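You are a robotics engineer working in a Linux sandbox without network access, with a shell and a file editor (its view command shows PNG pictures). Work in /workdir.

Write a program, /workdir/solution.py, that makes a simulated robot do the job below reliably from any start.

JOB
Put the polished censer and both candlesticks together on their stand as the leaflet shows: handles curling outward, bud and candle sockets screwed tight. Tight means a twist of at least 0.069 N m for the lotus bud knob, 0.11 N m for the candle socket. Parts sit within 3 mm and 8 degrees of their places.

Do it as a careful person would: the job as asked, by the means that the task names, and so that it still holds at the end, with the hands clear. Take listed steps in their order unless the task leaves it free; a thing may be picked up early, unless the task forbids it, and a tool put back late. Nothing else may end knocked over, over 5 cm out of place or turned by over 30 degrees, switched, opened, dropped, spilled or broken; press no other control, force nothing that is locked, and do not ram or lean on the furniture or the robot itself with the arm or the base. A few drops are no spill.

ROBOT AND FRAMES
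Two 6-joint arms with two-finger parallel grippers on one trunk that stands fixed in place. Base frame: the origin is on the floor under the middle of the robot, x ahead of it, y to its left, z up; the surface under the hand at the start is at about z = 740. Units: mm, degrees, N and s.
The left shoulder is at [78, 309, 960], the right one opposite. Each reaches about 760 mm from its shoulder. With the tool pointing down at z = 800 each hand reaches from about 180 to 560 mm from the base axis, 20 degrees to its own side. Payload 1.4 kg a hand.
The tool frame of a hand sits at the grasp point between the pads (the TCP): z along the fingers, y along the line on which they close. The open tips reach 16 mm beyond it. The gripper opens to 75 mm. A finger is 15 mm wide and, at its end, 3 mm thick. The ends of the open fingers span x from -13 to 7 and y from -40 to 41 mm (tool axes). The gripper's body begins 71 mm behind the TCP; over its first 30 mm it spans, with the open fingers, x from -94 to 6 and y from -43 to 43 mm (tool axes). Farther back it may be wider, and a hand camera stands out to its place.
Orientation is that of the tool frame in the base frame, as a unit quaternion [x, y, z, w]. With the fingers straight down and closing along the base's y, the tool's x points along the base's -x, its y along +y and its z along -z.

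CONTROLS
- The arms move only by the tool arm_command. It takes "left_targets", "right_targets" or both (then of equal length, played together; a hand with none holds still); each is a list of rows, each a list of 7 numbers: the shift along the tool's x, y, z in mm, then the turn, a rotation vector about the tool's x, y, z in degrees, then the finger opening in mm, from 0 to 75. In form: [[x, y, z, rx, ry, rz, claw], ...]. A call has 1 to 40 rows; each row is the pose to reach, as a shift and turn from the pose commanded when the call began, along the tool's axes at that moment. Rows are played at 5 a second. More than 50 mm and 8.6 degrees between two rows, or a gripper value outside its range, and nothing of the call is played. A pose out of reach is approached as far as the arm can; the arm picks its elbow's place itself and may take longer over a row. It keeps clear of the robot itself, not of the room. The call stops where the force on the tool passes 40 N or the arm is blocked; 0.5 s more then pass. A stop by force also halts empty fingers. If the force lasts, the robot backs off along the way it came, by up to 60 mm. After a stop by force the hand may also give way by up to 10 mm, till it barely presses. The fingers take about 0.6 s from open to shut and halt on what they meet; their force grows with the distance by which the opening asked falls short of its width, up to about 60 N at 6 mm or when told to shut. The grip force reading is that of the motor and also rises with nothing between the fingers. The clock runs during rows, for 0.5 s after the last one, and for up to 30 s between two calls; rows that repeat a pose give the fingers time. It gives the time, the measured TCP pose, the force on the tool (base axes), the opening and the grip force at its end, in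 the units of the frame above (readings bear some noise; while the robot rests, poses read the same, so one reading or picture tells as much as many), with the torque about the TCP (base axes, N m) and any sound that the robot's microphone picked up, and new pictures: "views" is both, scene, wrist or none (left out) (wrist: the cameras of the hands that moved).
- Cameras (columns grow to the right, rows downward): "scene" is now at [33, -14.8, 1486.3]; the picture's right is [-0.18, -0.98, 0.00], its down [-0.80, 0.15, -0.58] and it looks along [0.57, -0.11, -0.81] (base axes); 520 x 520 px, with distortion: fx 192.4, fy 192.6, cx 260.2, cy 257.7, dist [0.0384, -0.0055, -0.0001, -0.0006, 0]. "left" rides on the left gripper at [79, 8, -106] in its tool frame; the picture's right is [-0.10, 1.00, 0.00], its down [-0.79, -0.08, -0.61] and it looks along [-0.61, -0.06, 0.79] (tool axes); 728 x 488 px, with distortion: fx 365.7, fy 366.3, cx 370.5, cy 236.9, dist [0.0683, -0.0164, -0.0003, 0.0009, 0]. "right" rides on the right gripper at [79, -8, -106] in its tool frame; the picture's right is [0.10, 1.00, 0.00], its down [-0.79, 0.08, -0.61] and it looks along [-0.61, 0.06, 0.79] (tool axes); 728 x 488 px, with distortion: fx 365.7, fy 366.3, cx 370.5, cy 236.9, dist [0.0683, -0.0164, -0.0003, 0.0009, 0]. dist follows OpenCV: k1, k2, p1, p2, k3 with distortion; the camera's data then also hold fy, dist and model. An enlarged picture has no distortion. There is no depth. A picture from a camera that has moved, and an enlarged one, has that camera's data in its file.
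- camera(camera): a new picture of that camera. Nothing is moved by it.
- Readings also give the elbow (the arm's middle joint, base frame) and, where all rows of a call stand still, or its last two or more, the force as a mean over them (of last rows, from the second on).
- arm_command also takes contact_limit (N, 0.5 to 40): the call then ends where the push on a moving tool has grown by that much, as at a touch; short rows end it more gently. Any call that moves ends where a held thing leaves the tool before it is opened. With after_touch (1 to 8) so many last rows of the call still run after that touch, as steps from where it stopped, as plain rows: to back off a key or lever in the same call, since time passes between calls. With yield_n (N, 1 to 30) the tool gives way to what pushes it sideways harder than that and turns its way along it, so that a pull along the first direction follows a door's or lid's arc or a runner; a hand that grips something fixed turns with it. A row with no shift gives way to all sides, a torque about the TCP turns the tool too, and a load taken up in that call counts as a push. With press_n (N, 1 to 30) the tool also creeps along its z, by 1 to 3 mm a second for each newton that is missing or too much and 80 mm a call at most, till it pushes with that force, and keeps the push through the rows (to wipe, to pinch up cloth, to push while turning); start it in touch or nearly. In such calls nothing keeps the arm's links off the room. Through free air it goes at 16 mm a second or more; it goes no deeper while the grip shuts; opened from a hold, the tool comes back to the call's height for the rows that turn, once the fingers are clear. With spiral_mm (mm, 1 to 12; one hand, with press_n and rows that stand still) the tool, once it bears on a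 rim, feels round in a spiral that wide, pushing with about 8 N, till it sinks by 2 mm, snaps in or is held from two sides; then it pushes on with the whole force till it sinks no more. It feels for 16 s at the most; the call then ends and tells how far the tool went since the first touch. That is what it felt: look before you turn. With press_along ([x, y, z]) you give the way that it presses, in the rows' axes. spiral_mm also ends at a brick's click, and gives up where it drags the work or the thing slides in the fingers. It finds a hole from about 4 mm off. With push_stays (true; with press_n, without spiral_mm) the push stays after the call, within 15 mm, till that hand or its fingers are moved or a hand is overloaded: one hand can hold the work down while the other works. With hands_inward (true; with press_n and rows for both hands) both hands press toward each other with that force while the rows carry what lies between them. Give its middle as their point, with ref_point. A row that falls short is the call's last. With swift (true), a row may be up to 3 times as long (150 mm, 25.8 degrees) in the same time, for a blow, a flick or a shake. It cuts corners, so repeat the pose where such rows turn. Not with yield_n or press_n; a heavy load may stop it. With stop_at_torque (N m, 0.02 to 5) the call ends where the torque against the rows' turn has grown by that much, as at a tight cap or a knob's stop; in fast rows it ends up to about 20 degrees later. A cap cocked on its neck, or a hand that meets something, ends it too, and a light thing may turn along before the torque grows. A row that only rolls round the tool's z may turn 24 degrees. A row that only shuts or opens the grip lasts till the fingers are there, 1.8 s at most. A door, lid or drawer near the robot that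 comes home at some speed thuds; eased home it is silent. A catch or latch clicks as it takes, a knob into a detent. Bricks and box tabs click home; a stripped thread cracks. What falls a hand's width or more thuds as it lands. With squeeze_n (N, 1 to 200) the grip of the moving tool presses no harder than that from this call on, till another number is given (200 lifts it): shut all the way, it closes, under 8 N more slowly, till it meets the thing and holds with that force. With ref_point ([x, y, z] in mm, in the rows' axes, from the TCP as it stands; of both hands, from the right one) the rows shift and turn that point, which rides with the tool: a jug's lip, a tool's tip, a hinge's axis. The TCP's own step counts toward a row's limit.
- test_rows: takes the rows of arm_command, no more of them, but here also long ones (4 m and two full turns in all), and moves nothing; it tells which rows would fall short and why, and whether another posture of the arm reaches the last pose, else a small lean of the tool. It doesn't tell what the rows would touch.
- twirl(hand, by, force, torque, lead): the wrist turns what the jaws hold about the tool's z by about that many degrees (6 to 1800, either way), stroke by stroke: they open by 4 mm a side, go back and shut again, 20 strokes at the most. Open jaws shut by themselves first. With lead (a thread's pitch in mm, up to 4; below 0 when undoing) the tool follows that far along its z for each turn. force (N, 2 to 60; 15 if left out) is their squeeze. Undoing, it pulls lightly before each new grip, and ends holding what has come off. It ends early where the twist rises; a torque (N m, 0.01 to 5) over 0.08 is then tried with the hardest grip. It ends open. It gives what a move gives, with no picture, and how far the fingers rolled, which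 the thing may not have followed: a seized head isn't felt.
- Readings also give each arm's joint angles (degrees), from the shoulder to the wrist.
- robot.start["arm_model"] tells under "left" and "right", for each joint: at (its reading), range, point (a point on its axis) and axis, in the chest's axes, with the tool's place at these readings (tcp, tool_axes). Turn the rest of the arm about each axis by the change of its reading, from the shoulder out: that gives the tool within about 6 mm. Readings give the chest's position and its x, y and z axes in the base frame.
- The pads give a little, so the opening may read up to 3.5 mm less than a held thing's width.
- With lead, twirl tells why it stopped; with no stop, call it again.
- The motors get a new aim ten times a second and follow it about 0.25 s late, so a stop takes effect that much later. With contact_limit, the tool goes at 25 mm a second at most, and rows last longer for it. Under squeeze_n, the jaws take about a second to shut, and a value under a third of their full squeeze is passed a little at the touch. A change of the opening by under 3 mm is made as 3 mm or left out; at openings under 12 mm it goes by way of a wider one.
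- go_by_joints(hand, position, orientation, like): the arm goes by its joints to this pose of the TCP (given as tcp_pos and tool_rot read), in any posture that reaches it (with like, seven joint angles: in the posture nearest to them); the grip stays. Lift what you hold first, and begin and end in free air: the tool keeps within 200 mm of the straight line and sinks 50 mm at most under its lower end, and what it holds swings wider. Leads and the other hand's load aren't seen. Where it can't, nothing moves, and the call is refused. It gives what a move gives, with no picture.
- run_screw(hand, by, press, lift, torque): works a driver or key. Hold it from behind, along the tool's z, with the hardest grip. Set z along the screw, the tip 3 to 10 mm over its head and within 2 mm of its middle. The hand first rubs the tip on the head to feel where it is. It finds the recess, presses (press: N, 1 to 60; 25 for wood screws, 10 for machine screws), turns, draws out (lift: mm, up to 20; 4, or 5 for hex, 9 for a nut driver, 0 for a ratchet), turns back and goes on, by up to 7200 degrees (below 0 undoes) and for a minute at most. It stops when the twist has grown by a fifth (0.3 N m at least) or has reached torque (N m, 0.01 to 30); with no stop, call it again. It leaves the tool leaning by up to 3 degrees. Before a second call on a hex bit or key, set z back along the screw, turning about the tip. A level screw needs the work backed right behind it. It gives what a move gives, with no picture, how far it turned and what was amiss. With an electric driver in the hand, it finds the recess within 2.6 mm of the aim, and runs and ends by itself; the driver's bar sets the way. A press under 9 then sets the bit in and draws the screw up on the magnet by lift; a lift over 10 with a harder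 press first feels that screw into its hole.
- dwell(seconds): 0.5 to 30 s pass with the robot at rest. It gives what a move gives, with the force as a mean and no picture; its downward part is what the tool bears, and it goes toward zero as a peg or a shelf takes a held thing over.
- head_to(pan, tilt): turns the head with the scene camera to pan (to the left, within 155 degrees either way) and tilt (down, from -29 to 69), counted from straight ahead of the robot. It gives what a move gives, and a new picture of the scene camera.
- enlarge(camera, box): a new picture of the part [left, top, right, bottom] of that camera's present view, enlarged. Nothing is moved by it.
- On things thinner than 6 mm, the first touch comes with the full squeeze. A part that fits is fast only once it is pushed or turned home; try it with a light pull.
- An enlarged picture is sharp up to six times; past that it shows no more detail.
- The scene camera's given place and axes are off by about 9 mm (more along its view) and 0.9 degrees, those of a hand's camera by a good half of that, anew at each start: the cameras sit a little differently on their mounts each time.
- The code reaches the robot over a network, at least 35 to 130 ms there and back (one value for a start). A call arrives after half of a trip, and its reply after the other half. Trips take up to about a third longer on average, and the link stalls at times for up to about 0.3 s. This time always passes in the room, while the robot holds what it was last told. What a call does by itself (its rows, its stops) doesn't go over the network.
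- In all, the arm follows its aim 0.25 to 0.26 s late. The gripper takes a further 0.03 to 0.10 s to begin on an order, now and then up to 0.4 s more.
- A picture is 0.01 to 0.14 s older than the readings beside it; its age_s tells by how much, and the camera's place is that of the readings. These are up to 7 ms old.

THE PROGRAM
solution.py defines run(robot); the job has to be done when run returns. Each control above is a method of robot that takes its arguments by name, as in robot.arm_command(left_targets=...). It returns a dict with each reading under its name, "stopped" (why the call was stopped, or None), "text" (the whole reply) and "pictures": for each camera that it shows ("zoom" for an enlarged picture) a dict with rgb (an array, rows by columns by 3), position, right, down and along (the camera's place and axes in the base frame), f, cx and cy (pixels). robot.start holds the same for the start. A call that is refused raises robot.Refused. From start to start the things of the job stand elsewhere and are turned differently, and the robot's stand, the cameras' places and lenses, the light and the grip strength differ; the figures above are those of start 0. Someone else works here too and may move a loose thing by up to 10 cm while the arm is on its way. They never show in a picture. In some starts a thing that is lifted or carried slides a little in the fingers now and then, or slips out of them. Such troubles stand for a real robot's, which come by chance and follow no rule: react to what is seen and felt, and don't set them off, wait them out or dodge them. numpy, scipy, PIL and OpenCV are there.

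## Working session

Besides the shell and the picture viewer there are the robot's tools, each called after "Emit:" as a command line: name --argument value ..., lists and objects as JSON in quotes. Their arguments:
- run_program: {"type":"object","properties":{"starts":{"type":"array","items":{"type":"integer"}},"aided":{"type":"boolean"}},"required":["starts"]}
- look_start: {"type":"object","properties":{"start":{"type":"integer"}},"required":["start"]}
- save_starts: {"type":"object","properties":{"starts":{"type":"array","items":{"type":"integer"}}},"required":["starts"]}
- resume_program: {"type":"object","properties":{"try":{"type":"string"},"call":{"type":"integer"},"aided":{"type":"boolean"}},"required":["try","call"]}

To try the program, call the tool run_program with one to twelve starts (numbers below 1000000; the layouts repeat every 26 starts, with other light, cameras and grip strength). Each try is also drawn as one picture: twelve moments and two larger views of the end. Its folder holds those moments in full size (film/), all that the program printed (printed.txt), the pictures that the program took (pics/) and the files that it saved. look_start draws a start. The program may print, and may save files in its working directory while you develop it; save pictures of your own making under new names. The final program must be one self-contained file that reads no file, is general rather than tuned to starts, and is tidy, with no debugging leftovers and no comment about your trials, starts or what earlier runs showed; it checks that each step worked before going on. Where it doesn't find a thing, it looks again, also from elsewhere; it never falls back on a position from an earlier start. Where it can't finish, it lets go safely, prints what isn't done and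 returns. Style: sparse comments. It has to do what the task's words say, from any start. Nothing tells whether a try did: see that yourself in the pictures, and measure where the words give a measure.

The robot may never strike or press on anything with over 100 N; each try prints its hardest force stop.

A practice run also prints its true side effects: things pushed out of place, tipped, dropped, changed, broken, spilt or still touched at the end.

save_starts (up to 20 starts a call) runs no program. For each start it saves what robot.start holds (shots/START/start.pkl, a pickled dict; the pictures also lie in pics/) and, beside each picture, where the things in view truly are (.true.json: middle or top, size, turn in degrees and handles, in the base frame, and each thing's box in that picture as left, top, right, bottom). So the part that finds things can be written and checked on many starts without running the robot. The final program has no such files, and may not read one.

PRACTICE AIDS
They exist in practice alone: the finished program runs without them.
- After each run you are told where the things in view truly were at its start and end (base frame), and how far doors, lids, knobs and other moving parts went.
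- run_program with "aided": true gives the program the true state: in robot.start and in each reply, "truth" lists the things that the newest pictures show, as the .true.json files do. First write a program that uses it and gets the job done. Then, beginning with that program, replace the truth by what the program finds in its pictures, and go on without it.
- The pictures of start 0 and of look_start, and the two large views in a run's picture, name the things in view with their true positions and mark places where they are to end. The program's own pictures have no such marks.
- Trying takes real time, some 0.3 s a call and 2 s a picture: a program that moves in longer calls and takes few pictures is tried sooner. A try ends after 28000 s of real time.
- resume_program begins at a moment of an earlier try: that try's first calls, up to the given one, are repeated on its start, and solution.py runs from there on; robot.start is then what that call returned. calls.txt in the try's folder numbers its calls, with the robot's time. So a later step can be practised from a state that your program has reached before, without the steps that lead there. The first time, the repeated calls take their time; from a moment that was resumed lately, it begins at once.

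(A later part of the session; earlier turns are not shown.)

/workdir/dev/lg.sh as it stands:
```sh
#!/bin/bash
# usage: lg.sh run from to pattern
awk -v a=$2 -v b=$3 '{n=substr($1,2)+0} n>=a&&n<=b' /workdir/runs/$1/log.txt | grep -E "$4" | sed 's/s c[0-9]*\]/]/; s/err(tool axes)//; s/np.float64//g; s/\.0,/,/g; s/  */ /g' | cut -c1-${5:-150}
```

```bash
cd /workdir; dev/lg.sh 043_start11 876 1102 "bring|picked|look left|TROUBLE|survey|across|over|entry" 150 | head -50; ls runs/043_start11/o08[7-9]* runs/043_start11/o09[01]*
```

```text
[876 1158] look left True d [-0.6 -0.1 -0.5 0.1 0.1 -0.1] stan0.86/0.9 hand0.69/0.7 foot0.75/0.7 dish0.69/0.7 bud0.49/0.4 stem0.69/1.0 lid0.81/0.9
[876 1158] bring handle left 12.11 [499.61 323.16 778.7 ] True
[881 1173] look left True d [ 0.1 -1.4 0.2 0.1 0. -0. ] bloc0.85/0.8 hand0.66/0.8 sock0.73/1.0
[883 1175] look left False d [-0.1 0.4 0.1 -0. 0. 0. ] bloc0.22/0.4 hand0.07/0.0 sock0.15/0.3 dish0.44/0.6
[883 1175] TROUBLE the handle is not where it was [([422, -58, 843.0], -92, 0), ([499, 326, 783.0], -34, 21)]
[896 1184] survey gone [] new ['hand'] missing []
[896 1184] bring handle left 12.77 [499.35 323.57 778.7 ] True
[899 1190] look left True d [ 0.1 -0.6 -0.2 0.1 -0. -0.1] bloc0.83/0.7 sock0.72/1.0 hand0.64/0.8
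[901 1193] look left True d [ 0.1 -1. 0.3 0.1 -0. -0.1] bloc0.81/0.7 sock0.69/1.0 dish0.80/0.6 hand0.43/0.8
[913 1206] look left True d [-0.4 -0. -0.1 0.1 0.1 0.1] bloc0.78/0.5 sock0.63/1.0 dish0.75/0.5 hand0.65/1.0
[914 1208] picked handle [-4.61 -2.76 -1.57 0.53 0.96 -0.58] 0.00 14
[914 1208] TROUBLE the handle is not between the fingers [([422, -58, 843.0], -92, 0), ([494, 335, 779.0], -30, 5)]
[930 1220] survey gone [] new ['hand'] missing []
[930 1220] bring handle left 14.22 [503.72 327.22 778.7 ] True
[933 1226] look left True d [-0.1 0.4 -0.3 -0.1 -0. 0. ] bloc0.86/0.8 sock0.73/1.0 hand0.67/0.8
[935 1229] look left True d [ 0.1 -0.5 0.6 0. -0.1 -0.1] bloc0.82/0.7 sock0.71/1.0 dish0.81/0.8 hand0.48/0.8
[949 1244] look left True d [-0.6 0.5 -0.3 0.1 0.1 0.1] bloc0.81/0.5 sock0.68/1.0 dish0.74/0.6 hand0.65/0.9
[950 1246] picked handle [-6.7 -1.39 -1.86 1.09 0.85 -0.7 ] 0.00 14
[950 1246] TROUBLE the handle is not between the fingers [([422, -58, 843.0], -92, 0), ([500, 338, 779.0], -27, 5)]
[966 1257] survey gone [] new ['hand'] missing []
[966 1257] bring handle left 14.09 [509.1 329.76 778.7 ] True
[969 1264] look left True d [ 0. 0.4 -0.3 -0. 0. -0. ] bloc0.84/0.8 sock0.75/1.0 hand0.69/0.8
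[971 1267] look left False d [ 0. 0.4 0.1 -0.1 -0. 0. ] bloc0.32/0.5 sock0.70/1.0 hand0.09/0.0
[971 1267] TROUBLE the handle is not where it was [([422, -58, 843.0], -92, 0), ([508, 335, 781.0], -28, 19)]
[984 1275] survey gone [] new ['hand'] missing []
[984 1275] bring handle left 14.22 [509.86 330.15 778.7 ] True
[987 1282] look left True d [-0. -0.3 -0.1 0. -0. -0. ] bloc0.84/0.7 sock0.75/1.0 hand0.67/0.8
[989 1285] look left True d [-0. -0.5 0.4 0. -0. -0.1] bloc0.81/0.7 sock0.75/1.0 dish0.42/0.5 hand0.52/0.8
[997 1293] look left True d [-0.4 -0.3 -0.1 0.1 -0. 0.1] bloc0.83/0.5 sock0.74/1.0 dish0.77/0.8 hand0.45/0.9
[998 1295] picked handle [-2.6 -3.25 -0.86 -0.87 -0.34 -1.72] 0.00 14
[998 1295] TROUBLE the handle is not between the fingers [([422, -58, 843.0], -92, 0), ([505, 341, 779.0], -24, 5)]
[1014 1307] survey gone [] new ['hand'] missing []
[1014 1307] bring handle left 17.99 [514.26 333.5 778.7 ] True
[1017 1313] look left True d [-0. 0.4 -0.2 -0.1 0.1 0. ] bloc0.85/0.9 sock0.75/1.0 hand0.67/0.8
[1019 1316] look left True d [-0. -0.6 0.3 -0. -0.1 -0. ] bloc0.82/0.6 sock0.73/1.0 dish0.84/1.0 hand0.73/1.0
[1031 1330] look left True d [-0.3 0.4 -0. 0. -0. 0. ] bloc0.82/0.4 sock0.73/1.0 dish0.78/0.9 hand0.67/0.9
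[1032 1331] picked handle [-3.47 -0.59 -0.94 0.46 -0.41 -0.22] 0.00 14
[1032 1331] TROUBLE the handle is not between the fingers [([422, -58, 843.0], -92, 0), ([523, 349, 779.0], -14, 0)]
[1048 1343] survey gone [('block', (0.15), (0.25))] new ['bloc', 'hand'] missing []
[1048 1343] bring handle left 12.34 [531.92 343.07 778.7 ] True
[1051 1349] look left True d [ 0.9 0.2 -0.7 0.2 0.2 0. ] stem0.73/1.0 dish0.75/0.7 bloc0.73/1.0 hand0.57/1.0
[1053 1352] look left True d [-0. -0.7 0.3 -0.2 -0.2 -0. ] stem0.76/1.0 dish0.74/0.6 bloc0.72/1.0 hand0.59/1.0
[1057 1356] look left True d [-0.1 0.5 -0.2 0.1 -0. 0. ] stem0.76/1.0 dish0.74/0.6 bloc0.73/1.0 hand0.60/1.0
[1058 1358] picked handle [-1.82 -0.05 -1.35 -0.23 0.37 0.49] 5.50 6
[1060 1359] look left True d [-0. -0.1 -0.2 0. -0.1 -0. ] stem0.74/1.0 dish0.73/0.6 bloc0.72/1.0
[1065 1373] look left True d [ 0.7 0. -0.1 0.1 0. 0.1] sock0.69/0.8 dish0.53/0.6 foot0.78/1.0 bloc0.85/1.0
[1066 1373] across 0.75 0.50 557.77 [ 0. -0.8 0. -0.1 0.1 0.1] [ 0.7 0.4 -0.9 -0.5 -0.9 0.2]
[1068 1375] look left True d [ 0.2 0. 0.1 -0. -0. -0. ] sock0.68/0.7 dish0.60/0.8 foot0.80/1.0 bloc0.86/1.0
[1069 1375] across 0.78 0.49 569.03 [-0.3 0.2 0.8 0.1 -0. 0. ] [-0.1 0.3 0.1 -0.3 -0.1 0.3]
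[1069 1375] over [ 2.35 1.89 27.62 -0.93 -0.21 -0.74]
runs/043_start11/o0876.jpg
runs/043_start11/o0881.jpg
runs/043_start11/o0883.jpg
runs/043_start11/o0899.jpg
runs/043_start11/o0901.jpg
runs/043_start11/o0913.jpg
```

```bash
cd /workdir; wc -l src/*; ls runs | tail -8
```

```text
   97 src/a_base.py
  223 src/b_shapes.py
  326 src/c_vision.py
  233 src/d_arm.py
  395 src/e_world.py
  335 src/f_plan.py
  244 src/g_job.py
   96 src/h_run.py
 1949 total
041_start6
041_start8
042_start4
042_start9
043_start0
043_start11
043_start12
043_start14
```

```bash
cd /workdir; cat src/a_base.py src/b_shapes.py src/c_vision.py
```

```text
"""Assembles the brass censer set on its stand in the leaflet's order.

The scene camera maps the table; outlines of the known parts are fitted to the hand cameras' pictures,
which calibrates the arms and guides each part to its seat. Units: mm, degrees.
"""
from collections import Counter, namedtuple
from contextlib import suppress
from copy import copy
from functools import cache
from itertools import product

import cv2
import numpy as np
from scipy.linalg import block_diag
from scipy.optimize import linear_sum_assignment
from scipy.spatial import cKDTree
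from scipy.spatial.transform import Rotation

TABLE = 740.0
SIDE = {'left': 1, 'right': -1}
inv, norm = np.linalg.inv, np.linalg.norm


class Trouble(Exception):
    """A step did not work out as planned."""


# ---------------------------------------------------------------- poses

def turn(i, j, angle):
    a = np.radians(angle)
    T = np.zeros(np.shape(a) + (4, 4)) + np.eye(4)
    T[..., i, i] = T[..., j, j] = np.cos(a)
    T[..., j, i], T[..., i, j] = np.sin(a), -np.sin(a)
    return T


def rx(angle):
    return turn(1, 2, angle)


def ry(angle):
    return turn(2, 0, angle)


def rz(angle):
    return turn(0, 1, angle)


def shift(x=0, y=0, z=0):
    T = np.zeros(np.broadcast(x, y, z).shape + (4, 4)) + np.eye(4)
    T[..., 0, 3], T[..., 1, 3], T[..., 2, 3] = x, y, z
    return T


def pose(position, rotation):
    T = shift(*position)
    T[:3, :3] = rotation.as_matrix()
    return T


def apply(T, X):
    return X @ np.swapaxes(T[..., :3, :3], -1, -2) + (T[..., None, :3, 3] if T.ndim > 2 else T[:3, 3])


def nudge(T, d, about=None):
    """T shifted by d[:3] and turned by the rotation vector d[3:] about a point, its own origin by default."""
    about = T[:3, 3] if about is None else about
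    return pose(about + d[:3], Rotation.from_rotvec(d[3:], degrees=True)) @ shift(*-about) @ T


def between(A, B):
    """The nudge that takes A to B."""
    R = Rotation.from_matrix(B[..., :3, :3] @ np.swapaxes(A[..., :3, :3], -1, -2))
    return np.concatenate([(B - A)[..., :3, 3], R.as_rotvec(degrees=True)], -1)


def spread(sigma, axes=np.eye(4)):
    """Covariance of a nudge whose deviations are given along the axes of a pose."""
    A = block_diag(axes[:3, :3], axes[:3, :3]) * sigma
    return A @ A.T


def unit(v):
    return v / (norm(v, axis=-1, keepdims=True) + 1e-12)


def wrap(angle, period=360):
    return (angle + period / 2) % period - period / 2


def yaw(T):
    return np.degrees(np.arctan2(-T[..., 0, 1], T[..., 1, 1]))


def tilt(T):
    return np.degrees(np.arccos(np.clip(T[..., 2, 2], -1, 1)))
# ---------------------------------------------------------------- shapes

def lathe(profile, x=0, y=0):
    n = 48 if max(r for r, _ in profile) > 13 else 28
    a = np.arange(n) * 2 * np.pi / n
    return np.array([np.c_[x + r * np.cos(a), y + r * np.sin(a), np.full(n, z)] for r, z in profile])


def boxes(rings):
    return np.array([[[x1, y0, z], [x1, y1, z], [x0, y1, z], [x0, y0, z]] for x0, x1, y0, y1, z in rings], float)


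def slab(profile, x=0):
    return boxes([(x - a, x + a, -b, b, z) for a, b, z in profile])


def plate(profile, half):
    return boxes([(x0, x1, -half, half, z) for x0, x1, z in profile])


class Shape:
    """A solid made of lofts (stacks of rings); a loft that runs downward is a hole."""

    def __init__(self, lofts, colour='brass', steel=(), step=1.2, cell=.5, crease=33):
        self.solids = [L for L in lofts if L[-1, 0, 2] > L[0, 0, 2]]
        self.colour, self.cell = colour, cell
        self.corners = np.concatenate([L.reshape(-1, 3) for L in self.solids])
        self.lo, self.hi = self.corners.min(0), self.corners.max(0)
        self.mid = (self.lo + self.hi) / 2
        self.radius = norm(self.corners - self.mid, axis=1).max()
        self._sample_edges(lofts, steel, step, crease)
        self._fill(lofts)
        self._sample_skin()

    def _sample_edges(self, lofts, steel, step, crease):
        rows, tinted = [], []
        for i, L in enumerate(lofts):
            hole, ahead = L[-1, 0, 2] < L[0, 0, 2], np.roll(L, -1, 1)
            faces = unit(np.cross(ahead[:-1] - L[1:], ahead[1:] - L[:-1]))
            up = np.zeros_like(faces[:1]) + [0, 0, 1]
            capped = np.concatenate([up if hole else -up, faces, up])
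            rings = np.stack([L, ahead, capped[:-1], capped[1:]], 2).reshape(-1, 4, 3)
            seams = np.stack([L[:-1], L[1:], faces, np.roll(faces, 1, 1)], 2).reshape(-1, 4, 3)
            rows += [rings, seams]
            tinted += [not hole and i not in steel] * (len(rings) + len(seams))
        E = np.concatenate(rows)
        length = norm(E[:, 1] - E[:, 0], axis=1)
        n = np.maximum(1, np.round(length / step)).astype(int)
        i = np.repeat(np.arange(len(E)), n)
        t = (np.arange(len(i)) - np.repeat(np.cumsum(n) - n, n) + .5) / n[i]
        self.points = E[i, 0] + (E[i, 1] - E[i, 0]) * t[:, None]
        self.tangent, self.face_a, self.face_b = unit(E[i, 1] - E[i, 0]), E[i, 2], E[i, 3]
        self.length, self.tinted = (length / n)[i], np.array(tinted)[i]
        self.sharp = (self.face_a * self.face_b).sum(1) < np.cos(np.radians(crease))

    def _fill(self, lofts):
        self.origin = self.lo - 2 * self.cell
        grid = np.zeros(np.ceil((self.hi - self.lo) / self.cell).astype(int)[::-1] + 5, np.uint8)
        for L in lofts:
            hole = L[-1, 0, 2] < L[0, 0, 2]
            L = L[::-1] if hole else L
            z, inset = L[:, 0, 2], (-1 if hole else .8) * self.cell
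            for k, layer in enumerate(grid):
                h = self.origin[2] + k * self.cell
                if z[0] + inset <= h <= z[-1] - inset:
                    u = np.interp(h, z, np.arange(len(z)))
                    j = min(int(u), len(z) - 2)
                    ring = (L[j] + (L[j + 1] - L[j]) * (u - j) - self.origin)[:, :2] / self.cell
                    cv2.fillPoly(layer, [np.round(ring * 16).astype(np.int32)], int(not hole), shift=4)
        self.grid = np.array([cv2.erode(layer, np.ones((3, 3))) for layer in grid], bool)

    def _sample_skin(self):
        padded = np.pad(self.grid, 1)
        inner = np.logical_and.reduce([np.roll(padded, s, a) for s in (-1, 1) for a in range(3)])[1:-1, 1:-1, 1:-1]
        X = np.r_[self.points, np.argwhere(self.grid & ~inner)[:, ::-1] * self.cell + self.origin]
        self.skin, self.rough = (X[np.unique(np.floor(X / d), axis=0, return_index=True)[1]]
                                 for d in (max(3, 2 * self.cell), 9))

    def hides(self, T, X, eye):
        """Which of the points X the shape, standing at T, hides from the eye."""
        X = (X - T[:3, 3]) @ T[:3, :3]
        ray = (eye - T[:3, 3]) @ T[:3, :3] - X
        far = norm(ray, axis=1)
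        ray = ray / far[:, None] + 1e-9
        a, b = (self.lo - X) / ray, (self.hi - X) / ray
        t0 = np.maximum(np.minimum(a, b).max(1), 2.4 * self.cell)
        t1 = np.minimum(np.maximum(a, b).min(1), far)
        hidden = t1 > t0
        t = t0[hidden, None] + (t1 - t0)[hidden, None] * np.linspace(0, 1, 48) ** 1.3
        at = (X[hidden, None] + ray[hidden, None] * t[..., None] - self.origin) / self.cell + .5
        at = np.clip(at.astype(np.int32), 0, np.array(self.grid.shape[::-1]) - 1)
        hidden[hidden] = self.grid[at[..., 2], at[..., 1], at[..., 0]].any(1)
        return hidden


LEGS = [(x, y) for x in (-21, 21) for y in (-14, 14)]
EAR, RECESS, HOLES = 44.2, 115, (-28, 28)
SHAPES = {
    'stand': Shape([slab([(155, 48, 0), (155, 48, 25)]), slab([(36.6, 26.6, 25), (36.6, 26.6, 19)])]
                   + [lathe([(26.7, 25), (26.7, 19)], x) for x in (-RECESS, RECESS)], 'wood', step=2.5, cell=1),
    'block': Shape([slab([(60, 35, 0), (60, 35, 22)])] + [slab([(3.4, 3.4, 22), (3.4, 3.4, 9)], x) for x in HOLES],
                   'wood', step=2, cell=1),
    'leaflet': Shape([boxes([(-211, 211, -91, -80, 0), (-211, 211, 91, 102, 266)])], 'paper', step=6, cell=3),
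    'plinth': Shape([slab([(35, 25, 0), (36, 26, 1), (36, 26, 12), (35.4, 25.4, 12.7)]),
                     slab([(33, 24, 12.7), (33, 24, 22)])] + [lathe([(5.15, 22), (5.15, 15)], *p) for p in LEGS]),
    'bowl': Shape([lathe([(14.6, 17.9), (32.7, 28.8), (36.5, 37.8), (36.5, 43.6), (33.9, 51.9), (27.4, 58.1),
                          (27, 68.8)])]
                  + [lathe([(2, 0), (3.9, 1.4), (3.9, 10.6), (7, 21.5), (7, 24)], *p) for p in LEGS]
                  + [slab([(11.5, 6.9, 36.7), (11.5, 6.9, 53.3)], x) for x in (-44.5, 44.5)]
                  + [lathe([(23.9, 68.8), (23.9, 30)])]
                  + [slab([(3.4, 3.35, 53.3), (3.4, 3.35, 40.3)], x) for x in (-EAR, EAR)]),
    'lid': Shape([lathe([(21.5, 0), (23.4, 2), (23.4, 6.5)]),
                  lathe([(28, 6), (28, 15), (22, 22), (10, 27), (2.5, 27.7)]),
                  lathe([(2.5, 27.4), (2.5, 35.6), (1.5, 36.6)])], steel=[2]),
    'bud': Shape([lathe([(8.9, 0), (10.7, 4.2), (10.7, 15.3), (7.3, 23.3), (1.2, 31.6)]),
                  lathe([(2.8, 11), (2.8, 1), (3.8, 0)])], step=.8),
    'handle': Shape([slab([(2.3, 2.3, 0), (3.2, 3.2, 1.5), (3.2, 3.2, 12.9)]),
                     plate([(-5.5, 10.5, 12.9), (-3.9, 8.1, 36.5), (-3.5, 12.9, 42), (-1.6, 15.6, 45.1), (.3, 13.4, 48.2),
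                            (1.9, 12.8, 50.8), (3.7, 13.5, 53.7), (5.1, 15.5, 56), (17.5, 17.7, 57.4)], 3.2),
                     plate([(19.2 - 6.4 * np.cos(a), 19.2 + 6.4 * np.cos(a), 50.8 + 6.4 * np.sin(a))
                            for a in np.linspace(-1.4, 1.4, 9)], 3.4)], step=.8, crease=21.5),
    'foot': Shape([lathe([(25, 0), (26, 1), (26, 15), (15, 21), (9, 28.5), (11, 33.3)]),
                   lathe([(3, 33.3), (3, 107.3), (1.8, 108.5)])], steel=[1]),
    'stem': Shape([lathe([(11.5, 0), (11.5, 4), (7, 8), (7.5, 13), (12, 21), (12, 34), (7.5, 42), (7, 47), (11.5, 51),
                          (11.5, 55)]), lathe([(4.8, 55), (3.6, 54), (3.6, 0)])]),
    'dish': Shape([lathe([(22, 0), (28, 4), (28, 13)]), lathe([(26, 13), (26, 4), (20, 3.5)]),
                   lathe([(10, 3.5), (10, 10)]), lathe([(3.6, 10), (3.6, 0)])]),
    'socket': Shape([lathe([(9, 0), (11, 5), (11, 27), (12.5, 30)]), lathe([(8, 30), (8, 15)]),
                     lathe([(3.3, 11), (3.3, 1), (4.4, 0)])], step=.8),
}
NEEDED = Counter(stand=1, block=1, leaflet=1, plinth=1, bowl=1, lid=1, bud=1, handle=2, foot=2, stem=2, dish=2,
                 socket=2)
ROUND = {'lid', 'bud', 'foot', 'stem', 'dish', 'socket'}
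SCREWED = {'bud', 'socket'}
ROLLING = {'bud', 'socket', 'stem'}
FALLEN = {'bud': [ry(90), ry(113)], 'socket': [ry(87), ry(180)], 'stem': [ry(90)], 'bowl': [rx(62), ry(47.5)],
          'handle': [rx(90), rx(-90), ry(68.5), ry(-94)], 'foot': [ry(104), ry(90)]}

# A finger's sections from its root to its tip: z, back x, front x, inner y, outer y.
FINGER = np.array([(-71, -94, 8, 2.5, 28), (-44, -58.9, 7.2, 2.5, 18.4), (-29.7, -42.2, 7.2, .7, 12.5),
                   (-13.1, -28.8, 6.8, 0, 6.2), (14, -9.1, 6.1, 0, 1.9), (16, -4.6, 3.8, 0, .7)])


def finger_loft(side, gap=0, grow=0):
    rings = [[(front + grow, inner - grow, z), (front + grow, outer + grow, z),
              (back - grow, (outer if z > 0 else .7 * outer) + grow, z), (back - grow, inner - grow, z)][::side]
             for z, back, front, inner, outer in FINGER]
    L = (np.array(rings) + [0, gap / 2, 0]) * [1, side, 1]
    L[-1, :, 2] += grow
    return L


FINGER_SHAPES = {side: Shape([finger_loft(side, grow=.8)], None, step=4, cell=1) for side in (1, -1)}
PALM_SHAPE = Shape([slab([(55, 100, -110), (55, 100, -58)], -42)], None, step=20, cell=4)


class Body:
    """A shape at a pose. With a covariance, a fit may move it; it also follows its base."""

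    def __init__(self, shape, T, cov=None, base=None):
        self.shape, self.T, self.cov, self.base = shape, T, cov, base
        self.score = self.seen = self.contrast = 0

    @property
    def centre(self):
        return apply(self.T, self.shape.mid)

    def chain(self):
        """The body and all that it rests on."""
        return [self] + (self.base.chain() if self.base else [])


class Thing(Body):
    def __init__(self, kind, T):
        super().__init__(SHAPES[kind], T)
        self.kind, self.home = kind, kind == 'stand'
        self.lifts, self.turned, self.twists = 0, 0, []

    def sit(self, base, place):
        self.T, self.base, self.place = base.T @ place, base, place
        self.home = self.kind not in SCREWED and any(
            base.kind == STEPS[self.kind][0] and abs(T @ symmetries(self.kind) - place).max((1, 2)).min() < .01
            for T in STEPS[self.kind][1])


def symmetries(kind):
    return rz(np.arange(0, 360, 15 if kind in ROUND else 360 if kind == 'handle' else 180))


def resting(kind, T, height=TABLE):
    """T, raised or lowered till the shape stands on a level surface."""
    return shift(z=height - apply(T, SHAPES[kind].corners)[:, 2].min()) @ T


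# The leaflet's steps: a part, what it goes on, its places there and how deep it sinks into them.
STEPS = {'plinth': ('stand', [shift(z=19)], 6), 'bowl': ('plinth', [shift(z=15)], 7), 'lid': ('bowl', [shift(z=62.8)], 6),
         'bud': ('lid', [shift(z=27.4)], 9.2), 'handle': ('bowl', [rz(a) @ shift(EAR, 0, 41.3) for a in (0, 180)], 12),
         'foot': ('stand', [shift(x, 0, 19) for x in (-RECESS, RECESS)], 6), 'stem': ('foot', [shift(z=33.3)], 75.2),
         'dish': ('foot', [shift(z=88.3)], 20.2), 'socket': ('foot', [shift(z=98.3)], 10.2)}


class Seat(namedtuple('Seat', 'base T depth')):
    @property
    def pose(self):
        return self.base.T @ self.T


def occupant(things, seat):
    return next((t for t in things if t.base is seat.base and norm((t.T - seat.pose)[:3, 3]) < 7), None)


def open_seats(things, kind):
    """The seats that still lack their part, from right to left."""
    base_kind, places, depth = STEPS[kind]
    seats = [Seat(t, T, depth) for t in things if t.kind == base_kind and t.home for T in places]
    return sorted((s for s in seats if not getattr(occupant(things, s), 'home', False)), key=lambda s: s.pose[1, 3])


def handle_stations(things):
    """Every way in which a handle can stand in the block or in an ear of the bowl."""
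    holes = {'block': [shift(x, 0, 10) for x in HOLES], 'bowl': STEPS['handle'][1]}
    return [Seat(t, T @ rz(a), 12) for t in things if t.kind == 'block' or t.home
            for T in holes.get(t.kind, ()) for a in range(0, 360, 90)]
# ---------------------------------------------------------------- pictures

def camera_pose(pic):
    return pose(pic['position'], Rotation.from_matrix(np.c_[pic['right'], pic['down'], pic['along']]))


def stitch(pics):
    """One picture out of enlargements that share their viewpoint."""
    f = min(p['f'] for p in pics)
    ends = np.array([(np.array([(0, 0), p['rgb'].shape[1::-1]]) - (p['cx'], p['cy'])) / p['f'] for p in pics])
    lo, hi = ends[:, 0].min(0), ends[:, 1].max(0)
    size, centre = tuple(int(v) for v in (hi - lo) * f), -lo * f
    total = 0
    for p in pics:
        k = f / p['f']
< truncated lines 336-365 >
...red, warm = L[..., 0] - L[..., 1], L[..., 1] - L[..., 2]
            blue = (red + warm < -.12) & (warm < 0)
            if blue.mean() > .05:
                red = red - np.clip(np.median(red[blue]) + .15, -.08, .08)
                warm = warm - np.clip(np.median(warm[blue]) + .13, -.08, .08)
            brass = (warm > .28 + .8 * np.maximum(red, 0)) & (red > -.15)
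            masks = dict(table=(red + warm < -.13) & (warm < 0), brass=brass, wood=(red > .17) & (warm < .1 + .9 * red))
            masks['paper'] = ~masks['table'] & ~masks['wood'] & (L[..., 1] > 4.3)
            self._masks = {k: cv2.morphologyEx(m.astype(np.uint8), cv2.MORPH_CLOSE, np.ones((3, 3)))
                           for k, m in masks.items()}
        return self._masks[colour]

    def local(self, X):
        return (X - self.T[:3, 3]) @ self.T[:3, :3]

    def project(self, X):
        X = self.local(X)
        return self.f * X[..., :2] / np.maximum(X[..., 2:], 1) + self.c

    def on_level(self, u, height):
        ray = self.T[:3, :3] @ np.r_[(u - self.c) / self.f, 1]
        return self.T[:3, 3] + ray * (height - self.T[2, 3]) / min(ray[2], -1e-3)

    def paint(self, image, body, origin=0, scale=1, value=1):
        for L in body.shape.solids:
            X = apply(body.T, L)
            if self.local(X)[..., 2].min() > 10:
                u = np.round(((self.project(X) - origin + .5) / scale - .5) * 16).astype(np.int32)
                for j in range(len(L) - 1):
                    cv2.fillConvexPoly(image, cv2.convexHull(u[j:j + 2].reshape(-1, 2)), value, shift=4)
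        return image


def read_at(image, u):
    u = u.astype(np.float32).reshape(len(u), -1, 2)
    return cv2.remap(image, u[..., 0], u[..., 1], cv2.INTER_LINEAR, borderMode=cv2.BORDER_REPLICATE)


# ---------------------------------------------------------------- fitting shapes to pictures

Outline = namedtuple('Outline', 'X u normal rim spacing')


def outline(view, body, blockers, most=400, border=0):
    """Points on the body's visible edges, with their pixels and outward normals in the picture."""
    shape, eye = body.shape, view.T[:3, 3]
    toward = (eye - body.T[:3, 3]) @ body.T[:3, :3] - shape.points
    a, b = (np.einsum('ij,ij->i', face, toward) > 0 for face in (shape.face_a, shape.face_b))
    k = np.flatnonzero((a != b) | (a & shape.sharp))
    X = apply(body.T, shape.points[k])
    u = view.project(X)
    keep = (view.local(X)[:, 2] > 20) & (u > -border).all(1) & (u < view.size - 1 + border).all(1)
    if not border:
        keep[keep] = view.valid[tuple(u[keep].astype(int).T[::-1])]
    stride = 1 + keep.sum() // (2 * most)
    k, X = k[keep][::stride], X[keep][::stride]
    sight = unit(body.centre - eye)
    for other in blockers:
        off = other.centre - eye
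        if len(k) and norm(np.cross(off, sight)) < other.shape.radius + shape.radius * 1.3:
            keep = ~other.shape.hides(other.T, X, eye)
            k, X = k[keep], X[keep]
    u, R = view.project(X), .1 * body.T[:3, :3].T
    along = view.project(X + shape.tangent[k] @ R) - u
    normal = unit(along[:, ::-1] * [1, -1])
    outward = view.project(X + (shape.face_a + shape.face_b)[k] @ R) - u
    normal *= np.where((outward * normal).sum(1) < 0, -1, 1)[:, None]
    keep = norm(along, axis=1) * view.local(X)[:, 2] / view.f > .025
    spacing = norm(along, axis=1) * 10 * shape.length[k] * stride
    return Outline(X[keep], u[keep], normal[keep], ((a != b) & shape.tinted)[k][keep], spacing[keep])


def edges(view, line, reach):
    """Offsets along each normal, and how much each looks like an edge."""
    step = max(1, round(reach / 16))
    d = np.arange(-np.ceil(reach / step) - 2, np.ceil(reach / step) + 3) * step
    aside = line.normal[:, ::-1] * [-1.5 * step, 1.5 * step]
    rays = [read_at(view.level(.8 * step), (line.u + s * aside)[:, None] + line.normal[:, None] * d[:, None])
            for s in (-1, 0, 1)]
    mean = sum(rays) / 3
    slope = norm(mean[:, 2:] - mean[:, :-2], axis=2)
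    a, b, c = slope[:, :-2], slope[:, 1:-1], slope[:, 2:]
    peak = (b > a) & (b >= c) & (b > .025)
    clean = np.maximum(b - .7 * norm(rays[2] - rays[0], axis=2)[:, 2:-2], 0) ** 2
    offset = d[2:-2] + peak * step * .5 * (a - c) / np.minimum(a - 2 * b + c, -1e-9)
    return offset, peak * clean / (clean + .06 ** 2)


def pixel_rates(view, line, about):
    X = view.local(line.X)
    g = np.c_[line.normal, -(line.normal * X[:, :2]).sum(1) / X[:, 2]] * view.f / X[:, 2:] @ view.T[:3, :3].T
    return np.c_[g, np.radians(np.cross(line.X - about, g))]


def fit(view, bodies, others=(), camera=None, reach=(12, 6, 3)):
    """Moves the free bodies, and the camera if it has a covariance, so that the outlines meet the edges."""
    free = [b for b in bodies if b.cov is not None]
    prior = block_diag(*[inv(c) for c in [np.eye(6) * 1e-9 if camera is None else camera] + [b.cov for b in free]])
    total, H = np.zeros(len(prior)), prior
    for px in reach:
        data = {}
        for body in bodies:
            body.score = body.seen = 0
            line = outline(view, body, [*bodies, *others])
            if len(line.u) >= 8:
                J = np.zeros((len(line.u), len(prior)))
                J[:, :6] = -pixel_rates(view, line, view.T[:3, 3])
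                for i, mover in enumerate(free, 1):
                    if mover in body.chain():
                        J[:, 6 * i:6 * i + 6] = pixel_rates(view, line, mover.T[:3, 3])
                data[body] = (*edges(view, line, px), J, np.minimum(line.spacing / 60, .1), line)
        if not data:
            break
        offset, strength, J, share = (np.concatenate([row[i] for row in data.values()]) for i in range(4))
        d = np.zeros(len(prior))
        for s in np.geomspace(px / 2, max(px / 6, .6), 8):
            miss = offset - (J @ d)[:, None]
            p = strength * np.exp(-.5 * (miss / s) ** 2)
            p *= share[:, None] / (p.sum(1, keepdims=True) + .15) / s ** 2
            H = (J.T * p.sum(1)) @ J + prior
            d = d + np.linalg.solve(H, J.T @ (p * miss).sum(1) - prior @ (total + d))
        total += d
        for body, (offset, strength, J, share, line) in data.items():
            hit = (strength * np.exp(-.5 * (offset - (J @ d)[:, None]) ** 2)).max(1)
            body.score, body.seen = np.average(hit, weights=line.spacing), line.spacing.sum()
            if body.shape.colour and line.rim.any():
                sides = read_at(view.mask(body.shape.colour), line.u[:, None] + line.normal[:, None] * [[-4], [4]])
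                body.fill, body.contrast = sides[line.rim, 0].mean(), (sides[line.rim] @ [1., -1.]).mean()
        view.T = nudge(view.T, d[:6])
        pivots = {b: b.T[:3, 3] for b in free}
        for body in bodies:
            for mover in body.chain():
                if mover in pivots:
                    body.T = nudge(body.T, d[6:].reshape(-1, 6)[free.index(mover)], pivots[mover])
    return inv(H)


def search(view, bodies, others, cov, about, rng):
    """The common nudge of the bodies, within its covariance, that lays them best over their colours."""
    lines = {b: outline(view, b, [b, *others], 60, view.f * .2) for b in bodies}
    mean, scatter, info = np.zeros(6), 1.5 * cov, inv(cov)
    for n, blur in ((2500, 6), (800, 5), (500, 3), (400, 2), (400, 2)):
        blur *= view.f / 365
        d = rng.multivariate_normal(mean, scatter, n)
        R = Rotation.from_rotvec(d[:, 3:], degrees=True).as_matrix()
        soft = {c: cv2.GaussianBlur((view.mask(c) * view.valid).astype(np.float32), (0, 0), blur)
                for c in {b.shape.colour for b in bodies}}
        score = -np.einsum('ni,ij,nj->n', d, info, d)
        for body, line in lines.items():
            if line.rim.any():
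                u = view.project((line.X[line.rim] - about) @ R.transpose(0, 2, 1) + (about + d[:, :3])[:, None])
                step = line.normal[line.rim] * blur
                gain = read_at(soft[body.shape.colour], u - step) - read_at(soft[body.shape.colour], u + step)
                gain *= ((u > blur * 3) & (u < view.size - blur * 3)).all(2)
                score += gain @ line.spacing[line.rim] * 365 / view.f
        elite = d[np.argsort(-score)[:12]]
        mean, scatter = elite[0], (elite - elite[0]).T @ (elite - elite[0]) / 24 + scatter * .08
    return mean


# ---------------------------------------------------------------- finding things

def level_cov(lateral, turning):
    return spread([lateral, lateral, .001, .001, .001, turning])


def ways_to_rest(kind):
    upright = [0] if kind in ROUND else np.arange(0, 360 if kind == 'leaflet' else 180, 10)
    ways = [] if kind == 'handle' else [rz(upright)]
    ways += [rz([0] if kind in ROUND and tilt(T) > 170 else np.arange(0, 360, 20)) @ T for T in FALLEN.get(kind, ())]
    return ways


def judge(view, thing, others, blob):
    """Fits a guessed thing and rates it by its edges and by how well it covers its blob."""
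    px = view.f / view.local(thing.centre)[2]
    thing.cov = level_cov(8, 12)
    fit(view, [thing], others, reach=np.array([.25, .1, 0, 0]) * px * min(thing.shape.radius, 60) + 3)
    stamp = view.paint(np.zeros_like(blob), thing) * view.valid
    shared, own, whole = (cv2.countNonZero(m) for m in (stamp & blob, stamp, blob))
    thing.rating = .5 * thing.score + shared / max(own, 1) * (shared / whole) ** .7
    return thing


def guesses(view, kind, spot, votes, floor):
    """The placings of a kind of thing near a pixel that gather the most votes."""
    shape = SHAPES[kind]
    spot = view.on_level(spot, floor + min(shape.mid[2], 25))
    px = view.f / view.local(spot)[2]
    scale = max(1, round(px * shape.radius / 22))
    half = int(px * shape.radius / scale * 1.15) + 2
    corner = np.round(view.project(spot)) - 2 * half * scale
    place = np.array([[1, 0, -corner[0]], [0, 1, -corner[1]]])
    window = cv2.resize(cv2.warpAffine(votes, place, (4 * half * scale,) * 2), (4 * half,) * 2,
                        interpolation=cv2.INTER_AREA)
    for way in ways_to_rest(kind):
        found = []
        for R in way:
            thing = Thing(kind, resting(kind, R @ shift(*-shape.mid), floor))
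            thing.T = shift(*(view.on_level(view.project(spot), thing.centre[2]) - thing.centre)) @ thing.T
            stamp = view.paint(np.zeros((2 * half,) * 2, np.float32), thing, corner + half * scale, scale)
            _, gain, _, at = cv2.minMaxLoc(cv2.matchTemplate(window, stamp, cv2.TM_CCORR))
            u = view.project(thing.centre) + (np.array(at) - half) * scale
            thing.T = shift(*(view.on_level(u, thing.centre[2]) - thing.centre)) @ thing.T
            found.append((gain * scale ** 2, thing))
        yield from sorted(found, key=lambda pair: -pair[0])[:4]


def find(view, known, others=()):
    """Things that the picture shows and that are missing from the known ones."""
    blue = cv2.morphologyEx(view.mask('table'), cv2.MORPH_OPEN, np.ones((15, 15)))
    if not blue.any():
        return []
    top = cv2.fillConvexPoly(np.zeros_like(blue), cv2.convexHull(cv2.findNonZero(blue)), 1)
    have = list(known)
    for colour in 'paper', 'wood':
        have += lying_about(view, have, others, colour, top, TABLE)
    for least in .62, .62:
        have += seated(view, have, others, least)
        have += lying_about(view, have, others, 'brass', top, TABLE)
    have += seated(view, have, others, .42)
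    for wood in [t for t in have if t.shape.colour == 'wood']:
        top = cv2.dilate(view.paint(np.zeros_like(blue), wood), np.ones((41, 41)))
        have += [t for t in lying_about(view, have, others, 'brass', top, TABLE + wood.shape.hi[2])
                 if (abs(apply(inv(wood.T), t.centre)) < wood.shape.hi)[:2].all()]
    return have[len(known):]


def lying_about(view, known, others, colour, region, floor):
    """Missing things of one colour that rest on a level surface within a region of the picture."""
    slots = [k for k in (NEEDED - Counter(t.kind for t in known)).elements() if SHAPES[k].colour == colour]
    if not slots:
        return []
    taken = np.zeros_like(region)
    for body in [*others] + [t for t in known if t.shape.colour in (colour, 'paper')]:
        view.paint(taken, body)
    free = region * view.valid * (1 - cv2.dilate(taken, np.ones((7, 7))))
    mask = view.mask(colour) * free
    against = (free * (1. - mask) * np.where(view.mask('table'), 1, .2)).astype(np.float32)
    mask = cv2.morphologyEx(cv2.morphologyEx(mask, cv2.MORPH_OPEN, np.ones((4, 4))), cv2.MORPH_CLOSE, np.ones((7, 7)))
    n, labels, stats, spots = cv2.connectedComponentsWithStats(mask)
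    rows, found = [], []
    for i in range(1, n):
        area, px = stats[i, 4], view.f / view.local(view.on_level(spots[i], floor))[2]
        if area > {'brass': 150, 'wood': 2000, 'paper': 8000}[colour] * px ** 2:
            blob = (labels == i).astype(np.uint8)
            options = [pair for k in set(slots) for pair in guesses(view, k, spots[i], blob - against, floor)]
            least = max(.6 * max(gain for gain, _ in options), .2 * area)
            rated = [judge(view, t, [*known, *others], blob) for gain, t in options if gain > least]
            rows.append({t.kind: t for t in sorted(rated, key=lambda t: t.rating)})
    worth = np.array([[max(row[k].rating - .75, 0) ** 2 if k in row else 0 for k in slots] for row in rows])
    for i, j in zip(*linear_sum_assignment(worth, maximize=True)) if rows else ():
        if worth[i, j] and not any(overlap(rows[i][slots[j]], t) for t in known + found if t.kind != 'leaflet'):
            found.append(rows[i][slots[j]])
    return found


def overlap(a, b):
    if norm(a.centre - b.centre) > a.shape.radius + b.shape.radius:
        return False
    inside = [apply(inv(q.T) @ p.T, p.shape.rough) for p, q in ((a, b), (b, a))]
    return any(((X > q.shape.lo + 1) & (X < q.shape.hi - 1)).all(1).mean() > .25 for X, q in zip(inside, (b, a)))


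def seated(view, known, others, least):
    """Missing parts that the picture shows on their seats, or in the block."""
    have = list(known)
    for kind in STEPS:
        for _ in range(NEEDED[kind] - sum(t.kind == kind for t in have)):
            options = []
            for seat in handle_stations(have) if kind == 'handle' else open_seats(have, kind):
                for height in ((0, 4) if kind in SCREWED else (0,)) if not occupant(have, seat) else ():
                    thing = Thing(kind, seat.pose)
                    thing.sit(seat.base, seat.T @ shift(z=height))
                    thing.cov = level_cov(1, 2)
                    fit(view, [thing], [*have, *others], reach=(4, 3))
                    thing.rating = (thing.score + .5 * thing.contrast) * (thing.seen > 60)
                    options.append(thing)
            best = max(options, key=lambda t: t.rating, default=None)
            if best and best.rating > (least if kind in SCREWED else max(least, .55)):
                have.append(best)
    return have[len(known):]
```

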